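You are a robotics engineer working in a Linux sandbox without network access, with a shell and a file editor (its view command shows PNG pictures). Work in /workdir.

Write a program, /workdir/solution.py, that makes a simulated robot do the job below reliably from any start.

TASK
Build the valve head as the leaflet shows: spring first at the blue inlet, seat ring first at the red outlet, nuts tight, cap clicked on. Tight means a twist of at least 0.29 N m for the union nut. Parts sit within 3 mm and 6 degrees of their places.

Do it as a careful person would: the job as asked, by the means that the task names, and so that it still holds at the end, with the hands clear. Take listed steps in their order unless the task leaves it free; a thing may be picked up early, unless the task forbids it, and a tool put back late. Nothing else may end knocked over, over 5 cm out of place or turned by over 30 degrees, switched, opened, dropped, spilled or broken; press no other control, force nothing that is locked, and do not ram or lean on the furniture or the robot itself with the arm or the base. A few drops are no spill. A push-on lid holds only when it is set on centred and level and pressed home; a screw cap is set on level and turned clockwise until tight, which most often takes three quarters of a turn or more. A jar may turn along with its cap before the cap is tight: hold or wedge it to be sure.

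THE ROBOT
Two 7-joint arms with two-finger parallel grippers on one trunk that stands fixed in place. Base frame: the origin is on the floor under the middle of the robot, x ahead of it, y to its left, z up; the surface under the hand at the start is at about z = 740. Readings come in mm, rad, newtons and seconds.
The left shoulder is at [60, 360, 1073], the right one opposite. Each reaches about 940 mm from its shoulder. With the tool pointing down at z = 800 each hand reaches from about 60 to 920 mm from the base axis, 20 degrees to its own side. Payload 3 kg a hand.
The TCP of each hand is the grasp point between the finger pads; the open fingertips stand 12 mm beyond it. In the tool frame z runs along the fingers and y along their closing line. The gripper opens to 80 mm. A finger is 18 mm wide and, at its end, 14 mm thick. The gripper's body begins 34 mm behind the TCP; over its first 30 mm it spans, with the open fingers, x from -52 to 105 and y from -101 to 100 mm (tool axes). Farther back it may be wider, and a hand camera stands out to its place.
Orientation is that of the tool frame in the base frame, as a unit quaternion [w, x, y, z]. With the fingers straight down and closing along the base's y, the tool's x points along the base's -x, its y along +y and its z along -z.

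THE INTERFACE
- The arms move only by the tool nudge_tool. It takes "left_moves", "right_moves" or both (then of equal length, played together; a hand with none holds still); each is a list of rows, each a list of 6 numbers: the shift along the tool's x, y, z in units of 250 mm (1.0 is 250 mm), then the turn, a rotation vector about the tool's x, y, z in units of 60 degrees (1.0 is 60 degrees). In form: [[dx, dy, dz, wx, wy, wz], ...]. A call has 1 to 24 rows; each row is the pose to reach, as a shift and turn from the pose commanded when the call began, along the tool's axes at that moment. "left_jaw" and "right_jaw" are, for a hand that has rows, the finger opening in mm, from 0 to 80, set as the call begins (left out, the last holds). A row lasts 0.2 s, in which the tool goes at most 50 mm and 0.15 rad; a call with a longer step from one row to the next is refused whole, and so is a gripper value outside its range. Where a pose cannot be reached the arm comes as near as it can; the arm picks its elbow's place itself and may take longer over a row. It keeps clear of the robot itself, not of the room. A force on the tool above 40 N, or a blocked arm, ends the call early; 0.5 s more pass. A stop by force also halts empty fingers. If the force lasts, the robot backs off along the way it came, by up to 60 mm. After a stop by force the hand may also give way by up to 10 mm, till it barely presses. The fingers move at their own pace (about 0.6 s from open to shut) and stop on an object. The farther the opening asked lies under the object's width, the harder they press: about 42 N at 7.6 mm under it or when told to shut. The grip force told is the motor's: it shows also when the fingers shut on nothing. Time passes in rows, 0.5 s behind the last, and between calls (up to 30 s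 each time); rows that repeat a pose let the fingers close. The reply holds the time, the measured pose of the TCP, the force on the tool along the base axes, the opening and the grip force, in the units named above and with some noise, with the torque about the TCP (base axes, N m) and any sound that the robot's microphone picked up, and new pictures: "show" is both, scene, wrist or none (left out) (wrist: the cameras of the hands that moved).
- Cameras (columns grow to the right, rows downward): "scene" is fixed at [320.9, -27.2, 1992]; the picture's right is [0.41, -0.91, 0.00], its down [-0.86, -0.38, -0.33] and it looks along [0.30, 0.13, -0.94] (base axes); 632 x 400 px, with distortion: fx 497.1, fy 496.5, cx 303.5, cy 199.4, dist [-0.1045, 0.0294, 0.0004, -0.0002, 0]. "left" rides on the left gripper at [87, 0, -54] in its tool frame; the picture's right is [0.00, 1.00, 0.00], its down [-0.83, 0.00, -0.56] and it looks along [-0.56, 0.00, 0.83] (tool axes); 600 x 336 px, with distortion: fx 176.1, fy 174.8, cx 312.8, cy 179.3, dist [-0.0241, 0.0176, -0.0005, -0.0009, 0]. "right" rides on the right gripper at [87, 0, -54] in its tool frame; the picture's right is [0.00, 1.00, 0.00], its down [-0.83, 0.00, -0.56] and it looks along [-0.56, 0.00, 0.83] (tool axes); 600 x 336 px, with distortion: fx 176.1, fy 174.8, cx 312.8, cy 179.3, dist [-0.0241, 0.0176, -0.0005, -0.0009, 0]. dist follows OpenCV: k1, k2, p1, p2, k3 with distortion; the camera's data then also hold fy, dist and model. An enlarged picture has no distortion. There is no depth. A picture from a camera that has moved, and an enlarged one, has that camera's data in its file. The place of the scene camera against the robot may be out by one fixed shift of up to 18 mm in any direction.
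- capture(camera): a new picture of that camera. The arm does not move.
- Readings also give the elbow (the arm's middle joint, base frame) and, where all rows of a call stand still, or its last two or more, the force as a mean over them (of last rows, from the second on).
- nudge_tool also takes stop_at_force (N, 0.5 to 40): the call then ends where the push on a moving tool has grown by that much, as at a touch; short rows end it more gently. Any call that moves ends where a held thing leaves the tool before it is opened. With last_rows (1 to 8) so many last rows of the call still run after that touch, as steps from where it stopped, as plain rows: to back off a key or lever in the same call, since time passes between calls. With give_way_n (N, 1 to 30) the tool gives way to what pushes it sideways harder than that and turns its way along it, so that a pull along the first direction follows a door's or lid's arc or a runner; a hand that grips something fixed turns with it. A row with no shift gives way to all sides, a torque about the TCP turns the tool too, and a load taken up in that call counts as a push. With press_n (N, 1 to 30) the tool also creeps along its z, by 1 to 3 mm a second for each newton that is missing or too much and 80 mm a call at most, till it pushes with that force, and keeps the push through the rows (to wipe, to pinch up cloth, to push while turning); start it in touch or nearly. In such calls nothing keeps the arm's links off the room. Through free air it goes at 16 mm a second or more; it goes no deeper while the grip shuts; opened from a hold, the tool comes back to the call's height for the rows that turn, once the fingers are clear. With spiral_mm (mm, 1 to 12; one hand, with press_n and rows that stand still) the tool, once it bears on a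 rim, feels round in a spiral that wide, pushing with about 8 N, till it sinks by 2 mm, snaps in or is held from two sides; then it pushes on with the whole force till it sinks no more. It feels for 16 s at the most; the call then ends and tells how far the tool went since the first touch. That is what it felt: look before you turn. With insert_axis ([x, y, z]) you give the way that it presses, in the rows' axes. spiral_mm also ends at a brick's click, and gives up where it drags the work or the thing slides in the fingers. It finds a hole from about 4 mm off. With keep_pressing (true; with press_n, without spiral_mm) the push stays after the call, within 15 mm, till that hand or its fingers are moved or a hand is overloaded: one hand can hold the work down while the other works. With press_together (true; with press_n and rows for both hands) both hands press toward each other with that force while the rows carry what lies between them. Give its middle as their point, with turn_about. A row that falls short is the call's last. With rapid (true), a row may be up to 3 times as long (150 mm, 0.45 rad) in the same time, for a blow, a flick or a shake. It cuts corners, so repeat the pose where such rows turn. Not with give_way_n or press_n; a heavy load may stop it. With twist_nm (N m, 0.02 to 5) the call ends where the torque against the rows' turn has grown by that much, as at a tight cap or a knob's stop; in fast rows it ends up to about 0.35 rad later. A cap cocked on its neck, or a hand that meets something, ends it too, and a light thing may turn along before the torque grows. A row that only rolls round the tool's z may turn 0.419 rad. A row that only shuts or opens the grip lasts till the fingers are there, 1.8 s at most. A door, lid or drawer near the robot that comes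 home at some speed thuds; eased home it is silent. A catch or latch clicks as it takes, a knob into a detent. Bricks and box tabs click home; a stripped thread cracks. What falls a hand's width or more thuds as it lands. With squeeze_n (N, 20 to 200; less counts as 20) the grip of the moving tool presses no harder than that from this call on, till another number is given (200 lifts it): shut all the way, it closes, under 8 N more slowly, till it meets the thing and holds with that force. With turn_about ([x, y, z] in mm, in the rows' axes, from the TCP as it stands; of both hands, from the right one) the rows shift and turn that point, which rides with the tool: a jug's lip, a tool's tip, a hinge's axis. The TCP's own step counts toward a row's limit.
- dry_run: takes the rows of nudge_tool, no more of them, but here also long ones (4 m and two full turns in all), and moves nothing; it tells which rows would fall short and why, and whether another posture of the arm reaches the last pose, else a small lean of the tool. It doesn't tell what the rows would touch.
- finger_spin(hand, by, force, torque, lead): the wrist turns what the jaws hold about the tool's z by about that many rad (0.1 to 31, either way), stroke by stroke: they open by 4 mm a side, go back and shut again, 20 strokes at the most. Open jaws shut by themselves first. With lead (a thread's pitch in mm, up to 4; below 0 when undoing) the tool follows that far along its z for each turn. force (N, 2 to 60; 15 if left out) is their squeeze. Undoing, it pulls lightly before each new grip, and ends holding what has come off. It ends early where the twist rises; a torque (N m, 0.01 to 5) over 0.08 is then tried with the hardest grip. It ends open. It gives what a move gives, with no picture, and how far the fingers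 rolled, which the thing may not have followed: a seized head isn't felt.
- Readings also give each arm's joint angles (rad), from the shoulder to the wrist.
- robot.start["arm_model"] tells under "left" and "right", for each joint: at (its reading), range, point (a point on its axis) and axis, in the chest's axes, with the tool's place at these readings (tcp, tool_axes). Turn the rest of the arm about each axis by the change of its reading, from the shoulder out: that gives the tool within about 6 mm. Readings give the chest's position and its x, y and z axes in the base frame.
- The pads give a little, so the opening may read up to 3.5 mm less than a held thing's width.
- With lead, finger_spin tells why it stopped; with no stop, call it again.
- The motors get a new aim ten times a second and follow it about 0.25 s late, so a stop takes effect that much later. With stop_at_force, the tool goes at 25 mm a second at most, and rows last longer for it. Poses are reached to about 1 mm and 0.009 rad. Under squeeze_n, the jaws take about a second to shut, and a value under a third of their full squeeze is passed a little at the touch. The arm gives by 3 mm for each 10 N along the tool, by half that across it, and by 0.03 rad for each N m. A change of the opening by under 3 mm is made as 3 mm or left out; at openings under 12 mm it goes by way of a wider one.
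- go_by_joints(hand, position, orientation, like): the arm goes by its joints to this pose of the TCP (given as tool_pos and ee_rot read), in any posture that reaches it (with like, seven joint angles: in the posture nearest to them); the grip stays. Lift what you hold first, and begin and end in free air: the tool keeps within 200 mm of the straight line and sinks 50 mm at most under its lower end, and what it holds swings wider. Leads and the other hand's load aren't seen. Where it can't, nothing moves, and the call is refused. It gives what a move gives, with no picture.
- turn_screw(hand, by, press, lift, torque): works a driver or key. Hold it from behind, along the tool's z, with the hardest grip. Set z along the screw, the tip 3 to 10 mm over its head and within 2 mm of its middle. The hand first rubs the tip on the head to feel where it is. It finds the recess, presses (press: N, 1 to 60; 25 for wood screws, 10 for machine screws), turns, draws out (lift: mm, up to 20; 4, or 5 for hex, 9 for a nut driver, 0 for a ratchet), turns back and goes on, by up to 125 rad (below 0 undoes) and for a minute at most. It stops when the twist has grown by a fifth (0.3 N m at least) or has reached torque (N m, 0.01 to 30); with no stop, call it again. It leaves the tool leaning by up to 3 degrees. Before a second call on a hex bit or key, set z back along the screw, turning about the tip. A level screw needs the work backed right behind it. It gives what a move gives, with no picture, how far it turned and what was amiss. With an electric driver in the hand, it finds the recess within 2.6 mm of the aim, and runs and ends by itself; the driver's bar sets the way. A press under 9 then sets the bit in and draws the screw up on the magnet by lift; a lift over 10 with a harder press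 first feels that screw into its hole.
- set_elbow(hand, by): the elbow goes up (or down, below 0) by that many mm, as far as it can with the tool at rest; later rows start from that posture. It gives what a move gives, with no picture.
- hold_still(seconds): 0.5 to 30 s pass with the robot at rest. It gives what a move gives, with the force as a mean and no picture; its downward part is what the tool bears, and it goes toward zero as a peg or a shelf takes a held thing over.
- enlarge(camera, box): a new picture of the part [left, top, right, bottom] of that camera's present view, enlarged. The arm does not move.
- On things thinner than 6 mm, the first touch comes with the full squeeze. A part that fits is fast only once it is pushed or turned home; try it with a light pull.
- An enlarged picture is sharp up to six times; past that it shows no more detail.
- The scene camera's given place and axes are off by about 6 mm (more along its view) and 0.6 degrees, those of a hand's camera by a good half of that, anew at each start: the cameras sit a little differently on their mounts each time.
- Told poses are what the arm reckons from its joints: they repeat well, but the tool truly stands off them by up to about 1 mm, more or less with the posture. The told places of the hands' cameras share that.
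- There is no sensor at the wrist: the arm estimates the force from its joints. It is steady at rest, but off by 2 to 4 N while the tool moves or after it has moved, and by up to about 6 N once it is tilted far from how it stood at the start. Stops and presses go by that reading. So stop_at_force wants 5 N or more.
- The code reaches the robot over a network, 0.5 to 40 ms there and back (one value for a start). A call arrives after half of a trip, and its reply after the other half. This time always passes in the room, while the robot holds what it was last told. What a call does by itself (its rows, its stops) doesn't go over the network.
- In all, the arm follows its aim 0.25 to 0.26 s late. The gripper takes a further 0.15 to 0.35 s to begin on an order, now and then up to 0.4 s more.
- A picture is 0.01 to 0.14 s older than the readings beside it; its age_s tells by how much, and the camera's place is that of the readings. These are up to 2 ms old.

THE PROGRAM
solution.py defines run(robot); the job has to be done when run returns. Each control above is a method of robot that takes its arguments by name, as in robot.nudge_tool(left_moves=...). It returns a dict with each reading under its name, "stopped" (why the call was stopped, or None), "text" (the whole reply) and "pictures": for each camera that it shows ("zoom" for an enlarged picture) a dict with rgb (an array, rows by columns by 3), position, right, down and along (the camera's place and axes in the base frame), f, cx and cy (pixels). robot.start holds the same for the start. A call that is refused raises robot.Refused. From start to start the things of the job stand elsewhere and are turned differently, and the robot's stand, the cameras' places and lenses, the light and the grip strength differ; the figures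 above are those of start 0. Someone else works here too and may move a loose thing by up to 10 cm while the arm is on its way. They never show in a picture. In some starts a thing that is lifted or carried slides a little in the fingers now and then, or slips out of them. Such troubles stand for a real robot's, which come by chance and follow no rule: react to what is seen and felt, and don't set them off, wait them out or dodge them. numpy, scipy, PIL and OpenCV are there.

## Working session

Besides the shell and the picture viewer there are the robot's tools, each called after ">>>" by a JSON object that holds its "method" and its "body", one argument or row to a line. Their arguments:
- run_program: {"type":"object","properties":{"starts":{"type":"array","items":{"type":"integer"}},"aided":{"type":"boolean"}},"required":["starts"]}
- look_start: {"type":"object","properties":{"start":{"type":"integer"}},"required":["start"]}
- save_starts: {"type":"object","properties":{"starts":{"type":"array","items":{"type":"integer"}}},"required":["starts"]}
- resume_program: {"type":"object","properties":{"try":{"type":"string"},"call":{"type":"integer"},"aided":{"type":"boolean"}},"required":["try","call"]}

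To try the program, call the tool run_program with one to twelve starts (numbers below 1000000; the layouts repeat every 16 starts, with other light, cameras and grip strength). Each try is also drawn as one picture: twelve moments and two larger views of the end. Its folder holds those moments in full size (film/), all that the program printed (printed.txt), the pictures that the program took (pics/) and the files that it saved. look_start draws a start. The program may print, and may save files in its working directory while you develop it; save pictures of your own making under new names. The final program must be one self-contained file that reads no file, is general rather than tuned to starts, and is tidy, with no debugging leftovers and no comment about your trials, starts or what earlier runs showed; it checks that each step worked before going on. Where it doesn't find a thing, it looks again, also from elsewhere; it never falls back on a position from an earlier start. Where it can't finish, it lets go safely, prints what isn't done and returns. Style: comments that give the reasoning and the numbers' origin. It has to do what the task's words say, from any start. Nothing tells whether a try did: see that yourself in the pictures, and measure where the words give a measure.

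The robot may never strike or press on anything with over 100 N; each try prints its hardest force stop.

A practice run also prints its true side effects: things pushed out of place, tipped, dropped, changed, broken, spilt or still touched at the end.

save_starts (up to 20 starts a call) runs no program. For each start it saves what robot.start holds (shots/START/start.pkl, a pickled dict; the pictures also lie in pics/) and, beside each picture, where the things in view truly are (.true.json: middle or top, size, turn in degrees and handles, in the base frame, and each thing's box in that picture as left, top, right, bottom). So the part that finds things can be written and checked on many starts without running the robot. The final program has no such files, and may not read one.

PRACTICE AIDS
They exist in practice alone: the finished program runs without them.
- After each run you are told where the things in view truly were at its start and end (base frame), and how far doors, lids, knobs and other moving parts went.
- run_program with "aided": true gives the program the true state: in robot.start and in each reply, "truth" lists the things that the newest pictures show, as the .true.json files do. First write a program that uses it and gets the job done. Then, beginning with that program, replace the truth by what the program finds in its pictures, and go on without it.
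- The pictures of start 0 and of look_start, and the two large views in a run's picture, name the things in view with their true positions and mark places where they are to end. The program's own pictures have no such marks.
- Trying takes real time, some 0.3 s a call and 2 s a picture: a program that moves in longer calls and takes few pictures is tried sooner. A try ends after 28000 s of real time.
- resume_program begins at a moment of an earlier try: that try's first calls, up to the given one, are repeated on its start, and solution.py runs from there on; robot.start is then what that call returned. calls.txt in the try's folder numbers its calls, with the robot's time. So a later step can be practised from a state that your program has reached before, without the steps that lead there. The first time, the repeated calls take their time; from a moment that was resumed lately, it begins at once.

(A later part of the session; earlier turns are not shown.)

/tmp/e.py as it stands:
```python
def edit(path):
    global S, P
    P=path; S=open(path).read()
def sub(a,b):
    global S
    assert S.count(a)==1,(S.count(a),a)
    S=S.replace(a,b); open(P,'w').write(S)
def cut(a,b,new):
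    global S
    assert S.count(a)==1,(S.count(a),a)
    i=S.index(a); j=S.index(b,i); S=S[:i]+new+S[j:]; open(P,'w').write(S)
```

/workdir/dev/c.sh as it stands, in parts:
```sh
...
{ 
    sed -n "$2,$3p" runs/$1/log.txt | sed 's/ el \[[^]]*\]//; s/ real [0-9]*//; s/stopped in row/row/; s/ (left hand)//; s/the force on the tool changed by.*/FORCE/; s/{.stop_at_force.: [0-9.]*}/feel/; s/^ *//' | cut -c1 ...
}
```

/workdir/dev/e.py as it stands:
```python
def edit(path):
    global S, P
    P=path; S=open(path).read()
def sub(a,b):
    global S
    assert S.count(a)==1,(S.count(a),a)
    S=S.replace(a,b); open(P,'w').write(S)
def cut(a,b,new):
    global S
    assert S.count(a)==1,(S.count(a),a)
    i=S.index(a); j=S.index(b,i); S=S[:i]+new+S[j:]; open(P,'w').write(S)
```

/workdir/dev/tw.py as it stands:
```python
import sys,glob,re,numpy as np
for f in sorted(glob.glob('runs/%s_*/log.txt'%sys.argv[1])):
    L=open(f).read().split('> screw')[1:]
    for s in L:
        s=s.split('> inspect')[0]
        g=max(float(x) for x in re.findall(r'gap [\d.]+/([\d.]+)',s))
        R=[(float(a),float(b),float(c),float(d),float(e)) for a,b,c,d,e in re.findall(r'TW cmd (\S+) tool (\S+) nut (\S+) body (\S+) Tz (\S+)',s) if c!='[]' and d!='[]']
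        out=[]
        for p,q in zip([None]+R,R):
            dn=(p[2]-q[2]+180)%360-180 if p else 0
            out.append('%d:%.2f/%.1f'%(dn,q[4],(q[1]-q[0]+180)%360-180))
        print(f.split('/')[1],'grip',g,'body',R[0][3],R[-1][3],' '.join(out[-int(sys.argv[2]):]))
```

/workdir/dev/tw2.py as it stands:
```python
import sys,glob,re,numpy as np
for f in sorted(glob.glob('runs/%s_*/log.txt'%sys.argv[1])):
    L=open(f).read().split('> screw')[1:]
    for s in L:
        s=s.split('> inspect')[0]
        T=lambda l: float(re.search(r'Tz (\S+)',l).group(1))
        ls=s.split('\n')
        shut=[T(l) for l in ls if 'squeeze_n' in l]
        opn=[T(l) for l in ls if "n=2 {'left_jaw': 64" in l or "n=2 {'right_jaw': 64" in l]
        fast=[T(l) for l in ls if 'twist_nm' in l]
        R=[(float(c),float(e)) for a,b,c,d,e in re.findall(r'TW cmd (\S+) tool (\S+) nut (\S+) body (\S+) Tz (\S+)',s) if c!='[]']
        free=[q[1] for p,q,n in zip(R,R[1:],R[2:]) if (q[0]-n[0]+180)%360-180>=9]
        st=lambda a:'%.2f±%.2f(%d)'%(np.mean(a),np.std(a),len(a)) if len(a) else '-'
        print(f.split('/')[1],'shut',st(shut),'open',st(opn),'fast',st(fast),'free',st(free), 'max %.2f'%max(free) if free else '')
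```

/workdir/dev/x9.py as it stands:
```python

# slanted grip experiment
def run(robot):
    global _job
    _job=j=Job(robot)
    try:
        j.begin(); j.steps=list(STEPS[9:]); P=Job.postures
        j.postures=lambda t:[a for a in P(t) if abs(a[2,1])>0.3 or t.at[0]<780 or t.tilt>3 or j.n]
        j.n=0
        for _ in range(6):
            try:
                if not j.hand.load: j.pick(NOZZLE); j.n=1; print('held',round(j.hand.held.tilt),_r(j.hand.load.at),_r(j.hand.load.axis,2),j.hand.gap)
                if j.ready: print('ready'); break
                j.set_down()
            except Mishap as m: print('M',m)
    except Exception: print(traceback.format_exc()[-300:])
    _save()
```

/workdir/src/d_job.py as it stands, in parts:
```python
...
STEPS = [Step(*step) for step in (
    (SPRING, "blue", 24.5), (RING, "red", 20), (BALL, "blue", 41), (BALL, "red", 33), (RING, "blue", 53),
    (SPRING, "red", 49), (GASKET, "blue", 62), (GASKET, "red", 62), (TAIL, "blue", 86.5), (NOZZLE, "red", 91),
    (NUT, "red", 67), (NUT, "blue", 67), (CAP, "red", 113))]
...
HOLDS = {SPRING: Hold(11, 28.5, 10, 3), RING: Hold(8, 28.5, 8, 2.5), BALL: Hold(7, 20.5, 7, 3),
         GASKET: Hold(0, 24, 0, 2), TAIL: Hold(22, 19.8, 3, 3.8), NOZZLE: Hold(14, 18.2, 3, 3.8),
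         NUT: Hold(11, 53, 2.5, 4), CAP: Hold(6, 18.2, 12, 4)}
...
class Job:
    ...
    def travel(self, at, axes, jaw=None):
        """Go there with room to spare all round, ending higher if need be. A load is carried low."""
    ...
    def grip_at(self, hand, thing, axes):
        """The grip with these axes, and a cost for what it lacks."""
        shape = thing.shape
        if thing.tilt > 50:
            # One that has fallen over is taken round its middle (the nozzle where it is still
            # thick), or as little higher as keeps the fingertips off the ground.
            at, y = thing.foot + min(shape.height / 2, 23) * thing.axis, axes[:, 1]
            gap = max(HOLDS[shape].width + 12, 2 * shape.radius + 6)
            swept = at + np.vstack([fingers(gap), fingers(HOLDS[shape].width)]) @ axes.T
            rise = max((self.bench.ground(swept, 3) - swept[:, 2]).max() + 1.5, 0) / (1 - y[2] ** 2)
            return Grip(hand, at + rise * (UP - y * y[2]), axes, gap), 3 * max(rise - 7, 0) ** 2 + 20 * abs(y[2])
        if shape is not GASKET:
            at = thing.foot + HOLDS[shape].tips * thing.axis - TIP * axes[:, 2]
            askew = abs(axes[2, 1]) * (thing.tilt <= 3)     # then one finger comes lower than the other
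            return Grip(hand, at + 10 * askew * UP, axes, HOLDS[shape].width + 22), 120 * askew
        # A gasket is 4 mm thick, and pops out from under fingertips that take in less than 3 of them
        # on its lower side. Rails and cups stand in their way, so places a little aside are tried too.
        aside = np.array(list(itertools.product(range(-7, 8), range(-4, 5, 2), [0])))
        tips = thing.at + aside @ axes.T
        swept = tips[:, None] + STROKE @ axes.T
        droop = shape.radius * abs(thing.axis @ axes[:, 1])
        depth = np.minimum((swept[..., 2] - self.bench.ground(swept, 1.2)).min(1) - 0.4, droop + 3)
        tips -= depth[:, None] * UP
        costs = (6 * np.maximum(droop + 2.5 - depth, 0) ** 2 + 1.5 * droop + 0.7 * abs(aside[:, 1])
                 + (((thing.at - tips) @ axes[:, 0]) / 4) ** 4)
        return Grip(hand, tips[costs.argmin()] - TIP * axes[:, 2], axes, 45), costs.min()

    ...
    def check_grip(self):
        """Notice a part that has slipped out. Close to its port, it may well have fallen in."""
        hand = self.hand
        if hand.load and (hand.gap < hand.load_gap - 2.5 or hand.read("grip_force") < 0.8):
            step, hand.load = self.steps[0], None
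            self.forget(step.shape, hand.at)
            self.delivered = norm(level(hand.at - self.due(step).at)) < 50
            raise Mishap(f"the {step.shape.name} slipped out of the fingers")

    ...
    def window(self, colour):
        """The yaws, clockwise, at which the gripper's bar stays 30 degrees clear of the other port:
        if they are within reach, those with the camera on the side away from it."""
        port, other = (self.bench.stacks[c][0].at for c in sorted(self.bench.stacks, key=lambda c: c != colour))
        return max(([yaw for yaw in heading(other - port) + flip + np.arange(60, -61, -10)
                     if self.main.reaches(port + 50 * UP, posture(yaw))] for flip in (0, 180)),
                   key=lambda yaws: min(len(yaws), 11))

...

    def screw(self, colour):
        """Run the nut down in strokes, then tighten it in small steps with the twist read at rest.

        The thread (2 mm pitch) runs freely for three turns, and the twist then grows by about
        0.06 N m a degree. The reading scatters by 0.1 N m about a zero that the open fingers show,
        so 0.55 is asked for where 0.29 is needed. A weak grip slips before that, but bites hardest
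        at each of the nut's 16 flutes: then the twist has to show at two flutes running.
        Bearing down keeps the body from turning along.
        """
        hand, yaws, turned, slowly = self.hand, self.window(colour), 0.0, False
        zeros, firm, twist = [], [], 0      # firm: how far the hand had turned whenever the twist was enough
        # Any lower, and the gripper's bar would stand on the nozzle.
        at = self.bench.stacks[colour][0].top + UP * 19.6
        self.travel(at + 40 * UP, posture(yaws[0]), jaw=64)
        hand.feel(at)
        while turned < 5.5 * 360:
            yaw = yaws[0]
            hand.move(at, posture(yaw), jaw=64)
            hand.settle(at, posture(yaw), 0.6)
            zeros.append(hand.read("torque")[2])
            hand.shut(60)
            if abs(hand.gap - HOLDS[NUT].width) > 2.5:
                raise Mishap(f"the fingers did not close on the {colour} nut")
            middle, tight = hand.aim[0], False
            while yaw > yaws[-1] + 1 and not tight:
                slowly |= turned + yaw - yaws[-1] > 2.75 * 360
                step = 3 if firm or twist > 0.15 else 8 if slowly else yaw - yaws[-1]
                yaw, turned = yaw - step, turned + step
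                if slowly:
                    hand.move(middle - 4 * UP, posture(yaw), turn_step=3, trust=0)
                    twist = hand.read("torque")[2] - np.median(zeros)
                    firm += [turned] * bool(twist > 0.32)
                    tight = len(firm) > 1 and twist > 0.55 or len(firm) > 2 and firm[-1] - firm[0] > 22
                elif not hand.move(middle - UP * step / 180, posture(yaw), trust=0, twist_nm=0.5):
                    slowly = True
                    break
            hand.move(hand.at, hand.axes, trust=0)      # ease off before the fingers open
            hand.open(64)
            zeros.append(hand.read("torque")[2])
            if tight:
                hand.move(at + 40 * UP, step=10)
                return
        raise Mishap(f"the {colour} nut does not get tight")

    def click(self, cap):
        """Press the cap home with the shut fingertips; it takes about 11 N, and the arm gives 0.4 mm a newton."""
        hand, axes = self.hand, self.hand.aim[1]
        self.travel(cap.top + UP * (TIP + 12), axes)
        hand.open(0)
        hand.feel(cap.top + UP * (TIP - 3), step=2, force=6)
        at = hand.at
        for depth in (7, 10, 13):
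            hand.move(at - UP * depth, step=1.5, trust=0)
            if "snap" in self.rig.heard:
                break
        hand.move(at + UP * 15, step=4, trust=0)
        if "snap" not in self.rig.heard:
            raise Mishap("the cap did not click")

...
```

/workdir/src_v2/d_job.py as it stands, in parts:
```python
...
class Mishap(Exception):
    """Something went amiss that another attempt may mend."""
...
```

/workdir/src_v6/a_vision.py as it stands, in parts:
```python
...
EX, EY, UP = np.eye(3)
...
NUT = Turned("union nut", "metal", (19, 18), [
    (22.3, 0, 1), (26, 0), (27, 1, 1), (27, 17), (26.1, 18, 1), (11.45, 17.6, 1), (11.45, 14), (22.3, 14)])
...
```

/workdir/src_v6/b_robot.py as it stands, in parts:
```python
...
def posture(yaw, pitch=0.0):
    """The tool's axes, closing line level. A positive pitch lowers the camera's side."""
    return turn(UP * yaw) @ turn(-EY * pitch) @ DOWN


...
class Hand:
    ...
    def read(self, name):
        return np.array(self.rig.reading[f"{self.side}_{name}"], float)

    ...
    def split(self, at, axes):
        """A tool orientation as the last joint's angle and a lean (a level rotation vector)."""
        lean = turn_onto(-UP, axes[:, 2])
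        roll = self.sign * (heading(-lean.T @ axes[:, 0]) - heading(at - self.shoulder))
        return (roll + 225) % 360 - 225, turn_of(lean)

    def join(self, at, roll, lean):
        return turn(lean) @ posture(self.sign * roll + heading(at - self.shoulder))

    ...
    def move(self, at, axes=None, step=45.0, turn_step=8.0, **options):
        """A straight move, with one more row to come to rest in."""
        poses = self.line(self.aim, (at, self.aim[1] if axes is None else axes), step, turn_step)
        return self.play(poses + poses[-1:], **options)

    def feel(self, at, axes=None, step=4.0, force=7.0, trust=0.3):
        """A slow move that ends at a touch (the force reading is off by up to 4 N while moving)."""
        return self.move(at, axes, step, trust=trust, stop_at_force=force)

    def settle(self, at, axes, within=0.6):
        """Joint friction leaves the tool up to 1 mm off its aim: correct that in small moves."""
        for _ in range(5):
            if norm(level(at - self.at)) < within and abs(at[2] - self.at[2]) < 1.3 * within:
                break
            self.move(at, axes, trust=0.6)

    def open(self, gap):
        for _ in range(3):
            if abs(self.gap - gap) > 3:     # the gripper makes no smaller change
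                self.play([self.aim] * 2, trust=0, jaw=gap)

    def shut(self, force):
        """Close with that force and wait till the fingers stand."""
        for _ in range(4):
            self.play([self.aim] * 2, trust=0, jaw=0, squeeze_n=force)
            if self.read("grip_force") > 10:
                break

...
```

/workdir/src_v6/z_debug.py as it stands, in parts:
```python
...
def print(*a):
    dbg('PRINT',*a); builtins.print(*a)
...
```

```bash
cd /workdir; grep -v "  try\|\[calib\|\[begin" runs/049_start15/log.txt | awk '/> close_on/{c++} c>=1' | grep -v "    mv.*gap [0-9.]*/0.[01] F.*\] $\|tuck\|> plan\|> locate\|LEAN\|identify" | sed 's/ el \[[^]]*\]//; s/ real [0-9]*//; s/^ *//' | cut -c1-190 | head -70
```

```text
> close_on [] call 88
mv l t=125.0 n=2 {'squeeze_n': 20, 'left_jaw': 0.0} p=[867.2, 504.3, 770.4] gap 20.2/18.8 F [-0.5, -1.0, -0.3] Tz -0.03 
TILTED ('filling nozzle', (870.0, 506.0, 770.0)) 11
fit#29 [close_on] nozzle at [866.4, 510.6, 766.0] tilt 23.5 score 0.19 col 0.80 | err [-3.6, 4.6, -4.0] tilt 11
load [-4.17, 4.3, 4.85] gap 20.2
PRINT held 23 [-4.2, 4.3, 4.8] [-0.37, -0.0, -0.93] 20.2
> set_down [] call 90
mv l t=126.6 n=5  p=[867.9, 504.2, 849.0] gap 17.3/19.5 F [2.3, -0.4, -5.3] Tz 0.16 
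mv l t=127.9 n=4  p=[868.0, 504.3, 848.9] gap 17.3/19.4 F [2.3, -0.2, -5.4] Tz 0.16 
PRINT M the nozzle slipped out of the fingers
> pick ['nozzle'] call 92
> survey [] call 92
mv l t=130.3 n=9  p=[715.9, 428.1, 908.7] gap 17.3/19.5 F [3.1, -1.1, -3.0] Tz 0.16 
mv l t=133.5 n=9  p=[563.7, 353.8, 967.4] gap 17.3/19.8 F [2.0, 0.3, -4.2] Tz 0.1 
mv l t=136.7 n=9  p=[428.7, 286.7, 1020.6] gap 17.3/19.2 F [1.7, -1.6, -2.0] Tz 0.26 
mv l t=138.8 n=2  p=[428.8, 286.9, 1020.6] gap 17.3/18.9 F [0.4, -1.1, -2.7] Tz 0.11 
TILTED ('filling nozzle', (431.0, 287.0, 1013.0)) 26
mv l t=141.2 n=9  p=[428.4, 136.9, 1020.7] gap 17.3/19.1 F [1.7, -0.8, -3.2] Tz 0.21 
mv l t=142.1 n=2  p=[428.4, 136.8, 1020.4] gap 17.3/19.1 F [1.3, -0.7, -3.0] Tz 0.16 
TILTED ('filling nozzle', (430.0, 137.0, 1013.0)) 26
mv l t=144.5 n=9  p=[429.3, -34.2, 1021.1] gap 17.3/19.4 F [1.5, 0.3, -1.9] Tz 0.12 
mv l t=147.2 n=4  p=[429.1, -53.0, 1020.6] gap 17.3/19.2 F [1.5, -0.9, -3.5] Tz 0.14 
TILTED ('filling nozzle', (431.0, -53.0, 1013.0)) 26
mv l t=149.6 n=9  p=[558.9, -52.9, 1020.3] gap 17.3/19.5 F [0.6, -1.3, -2.0] Tz 0.2 
mv l t=150.3 n=1  p=[558.9, -52.9, 1020.4] gap 17.3/19.3 F [0.7, -1.2, -2.1] Tz 0.21 
TILTED ('filling nozzle', (561.0, -53.0, 1013.0)) 26
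mv l t=152.7 n=9  p=[558.8, 118.0, 1020.4] gap 17.3/18.9 F [1.8, -2.3, -2.8] Tz 0.05 
mv l t=154.0 n=4  p=[559.1, 136.8, 1020.2] gap 17.3/19.4 F [2.1, -2.8, -3.2] Tz 0.08 
TILTED ('filling nozzle', (561.0, 136.0, 1013.0)) 26
mv l t=156.4 n=9  p=[559.1, 301.0, 1020.0] gap 17.3/19.3 F [2.5, -1.9, -1.8] Tz 0.05 
mv l t=159.1 n=5  p=[558.8, 337.2, 1020.7] gap 17.3/19.4 F [1.7, -3.0, -2.2] Tz 0.15 
TILTED ('filling nozzle', (561.0, 337.0, 1013.0)) 26
mv l t=161.5 n=9  p=[688.8, 336.9, 1020.3] gap 17.3/19.2 F [0.8, 0.2, -1.7] Tz 0.0 
mv l t=162.2 n=1  p=[688.7, 336.8, 1020.5] gap 17.3/19.1 F [0.7, 0.1, -1.6] Tz 0.0 
TILTED ('filling nozzle', (691.0, 336.0, 1013.0)) 26
mv l t=164.6 n=9  p=[687.8, 157.0, 1020.5] gap 17.3/19.3 F [0.4, 0.5, -2.3] Tz 0.13 
mv l t=165.9 n=4  p=[688.9, 137.0, 1020.0] gap 17.3/19.4 F [1.0, 0.0, -3.0] Tz 0.05 
TILTED ('filling nozzle', (691.0, 136.0, 1013.0)) 26
mv l t=168.3 n=9  p=[688.5, -33.5, 1020.5] gap 17.3/19.1 F [2.5, 0.7, -3.6] Tz -0.01 
mv l t=169.6 n=4  p=[688.3, -52.9, 1020.2] gap 17.3/19.6 F [1.2, -0.2, -1.5] Tz 0.32 
TILTED ('filling nozzle', (690.0, -53.0, 1013.0)) 26
mv l t=171.6 n=7  p=[694.9, -52.8, 999.1] gap 17.3/19.0 F [0.3, 1.9, -1.6] Tz 0.03 
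mv l t=174.0 n=9  p=[694.3, 117.9, 999.4] gap 17.3/19.3 F [0.9, -2.5, -3.3] Tz 0.3 
mv l t=175.3 n=4  p=[693.8, 136.4, 998.7] gap 17.3/19.3 F [0.5, -0.7, -2.2] Tz -0.07 
mv l t=178.6 n=9  p=[694.3, 300.1, 999.2] gap 17.3/19.3 F [1.5, -2.0, -0.9] Tz 0.12 
mv l t=180.1 n=5  p=[694.0, 337.4, 999.4] gap 17.3/19.2 F [0.6, -1.2, -3.8] Tz 0.17 
strays [[552.0, 270.0], [618.0, 336.0], [690.0, 242.0], [764.0, -94.0], [796.0, 266.0], [836.0, 140.0], [1062.0, -130.0], [1076.0, 542.0]]
grip left [700.0, 130.0, 766.2] yaw -40 pitch 0 lack 0.0
mv l t=186.2 n=9  p=[697.1, 204.0, 884.5] gap 17.3/19.9 F [1.9, -0.9, -0.9] Tz 0.08 
mv l t=189.2 n=8  p=[700.2, 130.4, 822.9] gap 17.3/18.8 F [1.7, 2.2, 1.1] Tz 0.15 
> examine [] call 139
TILTED ('filling nozzle', (658.0, 165.0, 752.0)) 104
fit#30 [examine] nozzle at [699.7, 129.6, 767.2] tilt 0.0 score 0.35 col 0.89 | err [41.7, -35.4, 15.2] tilt 104
> doubt [] call 140
> hunt ['nozzle'] call 140
hunt [700.0, 130.0, 767.0] 24 -> None truth [([658.0, 165.0, 752.0], 104)]
PRINT M the nozzle is not where and as it was thought to be
> pick ['nozzle'] call 149
> survey [] call 149
strays [[558.0, 278.0], [616.0, 336.0], [690.0, 132.0], [690.0, 242.0], [764.0, -94.0], [796.0, 266.0], [836.0, 140.0], [1042.0, -126.0], [1074.0, 548.0]]
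> hunt ['nozzle'] call 192
hunt [690.0, 132.0, 740.0] 28 -> ([699.0, 130.1, 767.2], 0, 0.0) truth [([658.0, 165.0, 752.0], 104)]
grip left [699.0, 130.1, 766.2] yaw 40 pitch 0 lack 0.0
mv l t=278.8 n=9  p=[697.0, 129.3, 841.8] gap 40.3/0.2 F [1.5, -0.7, 0.1] Tz 0.15 
> examine [] call 205
fit#31 [examine] nozzle at [699.9, 130.0, 767.2] tilt 0.0 score 0.36 col 0.96 | err [41.9, -35.0, 15.2] tilt 104
grip left [699.9, 130.0, 766.2] yaw 40 pitch 0 lack 0.0
mv l t=286.4 n=13 {'stop_at_force': 7.0} p=[700.8, 130.0, 785.9] gap 40.3/0.2 F [1.9, -1.8, -1.3] Tz 0.16 ["stopped in row 12 (left hand): the force on the tool changed by as much as was ask
PRINT M the fingers met something above the nozzle
> pick ['nozzle'] call 208
```

```bash
cd /workdir; python - <<'E'
exec(open('/workdir/dev/e.py').read()); edit('src/d_job.py')
sub('120 * askew','200 * askew')
sub('''        """Notice a part that has slipped out. Close to its port, it may well have fallen in."""
        hand = self.hand
        if hand.load and (hand.gap < hand.load_gap - 2.5 or hand.read("grip_force") < 0.8):
''','''        """Notice a part that has shifted or slipped out. Close to its port, it may well have fallen in."""
        hand = self.hand
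        self.ready &= hand.gap > hand.load_gap - 2.5
        if hand.load and (hand.gap < 5 or hand.read("grip_force") < 0.8):
''')
s=open('dev/x9.py').read().replace('STEPS[9:])','STEPS[9:]+STEPS[:9])'); open('dev/x9.py','w').write(s)
E
./mk.sh dev/x9.py; grep -h -B1 "PRINT.*slipped out" runs/04[012]_*/log.txt | grep -o "gap [0-9./]*" | tr '\n' ' '
```

```text
1973 solution.py
gap 21.3/0.0 gap 11.4/0.1 gap 16.6/0.0 gap 42.9/0.1 gap 14.3/0.1 gap 49.3/0.0 gap 0.8/0.0 gap 4.5/0.2 gap 45.5/0.0 gap 22.8/0.1 
```

>>> {"method": "run_program", "body": {
  "starts": [15,14],
  "aided": true
}}

```text
start 15: the program ran to its end; ended at 175 s after 124 calls; force stops 0; side effects: head nozzle is still touched; picture: runs/050_start15/film.png
truly, at the start (base frame, mm): valve head body middle [564.0, 96.0, 773.0], turned -151.0 degrees; valve spring middle [554.0, 273.0, 750.0], turned -61.0 degrees; valve ball middle [835.0, 138.0, 751.0], turned 89.0 degrees; seat ring middle [690.0, 242.0, 746.0], turned -68.0 degrees; red gasket middle [776.0, 157.0, 756.0], turned -88.0 degrees; seat ring middle [798.0, 265.0, 746.0], turned -91.0 degrees; valve ball middle [765.0, -102.0, 751.0], turned -177.0 degrees; valve spring middle [621.0, 338.0, 750.0], turned 109.0 degrees; red gasket middle [788.0, 47.0, 752.0], turned -86.0 degrees; barbed hose tail middle [700.0, 129.0, 762.0], turned 100.0 degrees; filling nozzle middle [873.0, 506.0, 767.0], turned -20.0 degrees; union nut middle [584.0, 443.0, 749.0], turned -157.0 degrees; union nut middle [738.0, 455.0, 749.0], turned 75.0 degrees; nozzle cap middle [769.0, 386.0, 750.0], turned -151.0 degrees; coil nut middle [692.0, -157.0, 746.0], turned -90.0 degrees; coil nut middle [617.0, -157.0, 746.0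], turned -90.0 degrees
truly, at the end (base frame, mm): valve head body middle [564.0, 96.0, 773.0], turned -151.0 degrees; valve spring middle [554.0, 273.0, 750.0], turned -61.0 degrees; valve ball middle [835.0, 138.0, 751.0], turned 89.0 degrees; seat ring middle [690.0, 242.0, 746.0], turned -68.0 degrees; red gasket middle [776.0, 157.0, 756.0], turned -88.0 degrees; seat ring middle [798.0, 265.0, 746.0], turned -91.0 degrees; valve ball middle [765.0, -102.0, 751.0], turned -177.0 degrees; valve spring middle [621.0, 338.0, 750.0], turned 109.0 degrees; red gasket middle [788.0, 47.0, 752.0], turned -86.0 degrees; barbed hose tail middle [700.0, 129.0, 762.0], turned 100.0 degrees; filling nozzle middle [796.0, 340.0, 767.0], turned -39.0 degrees; union nut middle [584.0, 443.0, 749.0], turned -157.0 degrees; union nut middle [738.0, 455.0, 749.0], turned 75.0 degrees; nozzle cap middle [769.0, 386.0, 750.0], turned -151.0 degrees; valve head leaflet middle [967.0, 180.0, 873.0], turned -91.0 degrees; coil nut middle [617.0, -157.0, 746.0], turned -90.0 degrees
held 19 [2.2, 5.0, 10.4] [0.68, 0.0, -0.73] 17.9
held 0 [-1.2, -0.2, -1.1] [0.0, 0.0, -1.0] 18.6
ready

start 14: the program ran to its end; ended at 162 s after 117 calls; force stops 0; side effects: head nozzle is still touched; picture: runs/050_start14/film.png
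truly, at the start (base frame, mm): valve head body middle [660.0, 135.0, 773.0], turned -75.0 degrees; valve spring middle [777.0, 274.0, 750.0], turned -76.0 degrees; valve ball middle [717.0, 16.0, 751.0], turned -17.0 degrees; seat ring middle [832.0, 238.0, 746.0], turned -96.0 degrees; red gasket middle [837.0, 162.0, 756.0], turned -90.0 degrees; seat ring middle [748.0, 355.0, 746.0], turned -73.0 degrees; valve ball middle [659.0, 25.0, 751.0], turned -26.0 degrees; valve spring middle [625.0, 252.0, 750.0], turned 153.0 degrees; red gasket middle [835.0, 79.0, 756.0], turned -86.0 degrees; barbed hose tail middle [763.0, -55.0, 762.0], turned -159.0 degrees; filling nozzle middle [917.0, 492.0, 767.0], turned 65.0 degrees; union nut middle [587.0, 346.0, 749.0], turned 55.0 degrees; union nut middle [782.0, 425.0, 749.0], turned -14.0 degrees; nozzle cap middle [850.0, 375.0, 750.0], turned -97.0 degrees; coil nut middle [667.0, -157.0, 746.0], turned -90.0 degrees; coil nut middle [742.0, -157.0, 746.0], turned -90.0 degrees
truly, at the end (base frame, mm): valve head body middle [660.0, 135.0, 773.0], turned -75.0 degrees; valve spring middle [777.0, 274.0, 750.0], turned -76.0 degrees; valve ball middle [717.0, 16.0, 751.0], turned -17.0 degrees; seat ring middle [832.0, 238.0, 746.0], turned -96.0 degrees; red gasket middle [837.0, 162.0, 756.0], turned -90.0 degrees; seat ring middle [748.0, 355.0, 746.0], turned -73.0 degrees; valve ball middle [659.0, 25.0, 751.0], turned -26.0 degrees; valve spring middle [625.0, 252.0, 750.0], turned 153.0 degrees; red gasket middle [835.0, 79.0, 756.0], turned -86.0 degrees; barbed hose tail middle [763.0, -55.0, 762.0], turned -159.0 degrees; filling nozzle middle [720.0, 488.0, 767.0], turned 78.0 degrees; union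 nut middle [587.0, 346.0, 749.0], turned 55.0 degrees; union nut middle [782.0, 425.0, 749.0], turned -14.0 degrees; nozzle cap middle [850.0, 375.0, 750.0], turned -97.0 degrees
held 19 [7.3, -3.9, 6.9] [0.68, -0.0, -0.73] 19.8
held 0 [0.0, 0.0, -0.3] [-0.0, -0.0, -1.0] 17.5
ready
```

```bash
cd /workdir; python dev/tw2.py 042; python dev/tw.py 042 60 | grep start24; grep "  TW" runs/042_start24/log.txt | tail -16
```

```text
042_start14 shut -0.13±0.07(10) open -0.16±0.06(11) fast -0.15±0.07(15) free - 
042_start14 shut -0.16±0.08(10) open -0.16±0.05(11) fast -0.16±0.05(13) free -0.02±0.00(1) max -0.02
042_start20 shut -0.04±0.06(10) open -0.01±0.04(11) fast -0.01±0.03(14) free - 
042_start20 shut -0.09±0.06(10) open -0.08±0.07(11) fast -0.10±0.09(15) free - 
042_start24 shut 0.12±0.11(10) open 0.19±0.12(11) fast 0.19±0.13(13) free - 
042_start24 shut 0.06±0.14(10) open 0.17±0.10(11) fast 0.19±0.12(9) free - 
042_start42 shut -0.03±0.08(10) open -0.05±0.05(11) fast -0.07±0.08(12) free - 
042_start42 shut -0.03±0.08(10) open 0.02±0.06(11) fast 0.01±0.06(14) free 0.08±0.03(2) max 0.11
042_start43 shut 0.10±0.07(10) open 0.16±0.05(11) fast 0.14±0.07(14) free 0.12±0.02(3) max 0.15
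042_start43 shut 0.08±0.04(10) open 0.10±0.07(11) fast 0.08±0.08(13) free 0.12±0.05(5) max 0.21
042_start45 shut 0.12±0.07(10) open 0.17±0.07(11) fast 0.14±0.05(14) free 0.17±0.00(2) max 0.17
042_start45 shut 0.17±0.05(10) open 0.19±0.07(11) fast 0.17±0.07(13) free - 
042_start24 grip 28.6 body -10.0 -10.0 0:0.10/0.2 8:0.23/0.1 8:0.10/0.2 8:0.13/0.0 7:0.36/0.1 3:0.37/0.2 3:0.31/0.1 3:0.17/0.2 8:0.36/0.0 3:0.37/0.1 3:0.29/0.2 3:0.20/0.2 8:0.21/0.0 8:0.12/0.1 8:0.07/0.1 8:0.25/0.1 8:0.16/0.2 8:0.19/0.1 8:0.17/0.3 7:0.33/0.8 3:0.53/0.6 1:0.64/0.9 0:0.61/0.7 0:0.36/0.3 0:0.42/0.4 1:0.81/1.0
042_start24 grip 28.7 body -10.0 -10.0 4:0.23/-0.1 3:0.28/0.0 3:0.30/0.0 2:0.22/0.2 3:0.21/0.2 4:0.30/0.0 2:0.34/0.3 3:0.22/0.1 4:0.26/0.0 3:0.26/-0.2 2:0.33/0.2 4:0.22/0.0 2:0.26/0.3 4:0.22/-0.1 2:0.23/0.2 3:0.31/0.2 3:0.27/0.0 3:0.24/0.1 3:0.15/0.0 3:0.15/0.1 3:0.24/0.0 3:0.23/0.2 3:0.06/0.1 3:0.05/-0.1 3:0.09/0.1 3:0.23/0.1 3:0.16/0.2 3:0.15/0.1 3:0.10/0.4 3:0.30/0.1 3:0.40/0.2 3:0.24/0.0 3:0.33/0.2 3:0.27/0.0 3:0.14/0.1 3:0.22/0.3 3:0.17/0.1 3:0.27/0.2 3:0.20/0.2 3:0.24/0.0 3:0.30/0.2 3:0.31/0.3 3:0.32/0.3 3:0.23/0.2 3:0.19/0.1 3:0.14/0.2 3:0.20/0.4 3:0.17/0.2 3:0.22/0.1 3:0.44/0.3 3:0.31/0.0 3:0.18/0.2 3:0.21/0.4 3:0.32/0.3 3:0.38/0.1 3:0.37/0.2 3:0.34/0.3 3:0.18/0.4 3:0.49/0.3 2:0.62/0.6
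  TW cmd -12.7 tool -12.6 nut 12.0 body -10.0 Tz 0.19
  TW cmd -15.7 tool -15.5 nut 9.0 body -10.0 Tz 0.14
  TW cmd -18.7 tool -18.3 nut 6.0 body -10.0 Tz 0.2
  TW cmd -21.7 tool -21.5 nut 3.0 body -10.0 Tz 0.17
  TW cmd -24.7 tool -24.6 nut 0.0 body -10.0 Tz 0.22
  TW cmd -27.7 tool -27.4 nut -3.0 body -10.0 Tz 0.44
  TW cmd -30.7 tool -30.7 nut -6.0 body -10.0 Tz 0.31
  TW cmd -33.7 tool -33.5 nut -9.0 body -10.0 Tz 0.18
  TW cmd -36.7 tool -36.3 nut -12.0 body -10.0 Tz 0.21
  TW cmd -39.7 tool -39.4 nut -15.0 body -10.0 Tz 0.32
  TW cmd -42.7 tool -42.6 nut -18.0 body -10.0 Tz 0.38
  TW cmd -45.7 tool -45.5 nut -21.0 body -10.0 Tz 0.37
  TW cmd -48.7 tool -48.4 nut -24.0 body -10.0 Tz 0.34
  TW cmd -51.7 tool -51.3 nut -27.0 body -10.0 Tz 0.18
  TW cmd -54.7 tool -54.4 nut -30.0 body -10.0 Tz 0.49
  TW cmd -57.7 tool -57.1 nut -32.0 body -10.0 Tz 0.62
```

```bash
cd /workdir; python - <<'E'
exec(open('/workdir/dev/e.py').read()); edit('src/d_job.py')
cut('    def screw(self, colour):','    def click(self, cap):','''    def screw(self, colour):
        """Run the nut down in strokes, then tighten it in small steps with the twist read at rest.

        The thread (2 mm pitch) runs freely for three turns, and the twist then grows by about
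        0.06 N m a degree. The reading scatters by 0.1 N m about a zero that a stroke with open
        fingers shows, so 0.5 is asked for where 0.29 is needed. A weak grip slips instead, with a
        mean twist of 0.25 and twice that at each of the nut's 16 flutes: then it has to pass some.
        Bearing down keeps the body from turning along.
        """
        hand, yaws, turned, slowly = self.hand, self.window(colour), 0.0, False
        # Any lower, and the gripper's bar would stand on the nozzle.
        at = self.bench.stacks[colour][0].top + UP * 19.6
        self.travel(at + 40 * UP, posture(yaws[0]), jaw=64)
        hand.feel(at)
        idle, twists = [], [0.0] * 20
        for yaw in yaws[1:]:
            hand.move(at, posture(yaw), turn_step=3)
            idle.append(hand.read("torque")[2])
        while turned < 6 * 360:
            yaw = yaws[0]
            hand.move(at, posture(yaw), jaw=64)
            hand.settle(at, posture(yaw), 0.6)
            hand.shut(60)
            if abs(hand.gap - HOLDS[NUT].width) > 2.5:
                raise Mishap(f"the fingers did not close on the {colour} nut")
            middle, tight = hand.aim[0], False
            while yaw > yaws[-1] + 1 and not tight:
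                slowly |= turned + yaw - yaws[-1] > 2.75 * 360
                step = 3 if twists[-1] > 0.15 else 7 if slowly else yaw - yaws[-1]
                yaw, turned = yaw - step, turned + step
                if slowly:
                    hand.move(middle - 4 * UP, posture(yaw), turn_step=3, trust=0)
                    twists.append(hand.read("torque")[2] - np.mean(idle))
                    tight = np.mean(twists[-2:]) > 0.5 or np.mean(twists[-20:]) > 0.18
                elif not hand.move(middle - UP * step / 180, posture(yaw), trust=0, twist_nm=0.5):
                    slowly = True
                    break
            hand.move(hand.at, hand.axes, trust=0)      # ease off before the fingers open
            hand.open(64)
            if tight:
                hand.move(at + 40 * UP, step=10)
                return
        raise Mishap(f"the {colour} nut does not get tight")

''')
E
cat > dev/tw.py <<'E'
import sys,glob,re,numpy as np
for f in sorted(glob.glob('runs/%s_*/log.txt'%sys.argv[1])):
    for s in open(f).read().split('> screw')[1:]:
        s=s.split('> inspect')[0]
        g=max(float(x) for x in re.findall(r'gap [\d.]+/([\d.]+)',s))
        F=lambda s:[(float(a),float(b),float(c),float(d),float(e)) for a,b,c,d,e in re.findall(r'TW cmd (\S+) tool (\S+) nut (\S+) body (\S+) Tz (\S+)',s) if c!='[]' and d!='[]']
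        a,b=s.split('squeeze_n',1); I,R=F(a),F(b); z=np.mean([r[4] for r in I])
        dn=[0]+[(p[2]-q[2]+180)%360-180 for p,q in zip(R,R[1:])]; dc=[0]+[(p[0]-q[0]+180)%360-180 for p,q in zip(R,R[1:])]
        k=max(i for i in range(len(R)) if dn[i]>=dc[i]-1 and dc[i]>0 and R[i][4]-z<0.2)
        free=[r[4]-z for r in R[:k]]
        print(f.split('/')[1][9:],'grip',g,'body',R[0][3]-R[-1][3],'zero %.2f free %.2f±%.2f'%(z,np.mean(free),np.std(free)),' '.join('%d:%d'%(d,100*(r[4]-z)) for d,r in list(zip(dn,R))[k:]))
E
./mk.sh
```

```text
1956 solution.py
```

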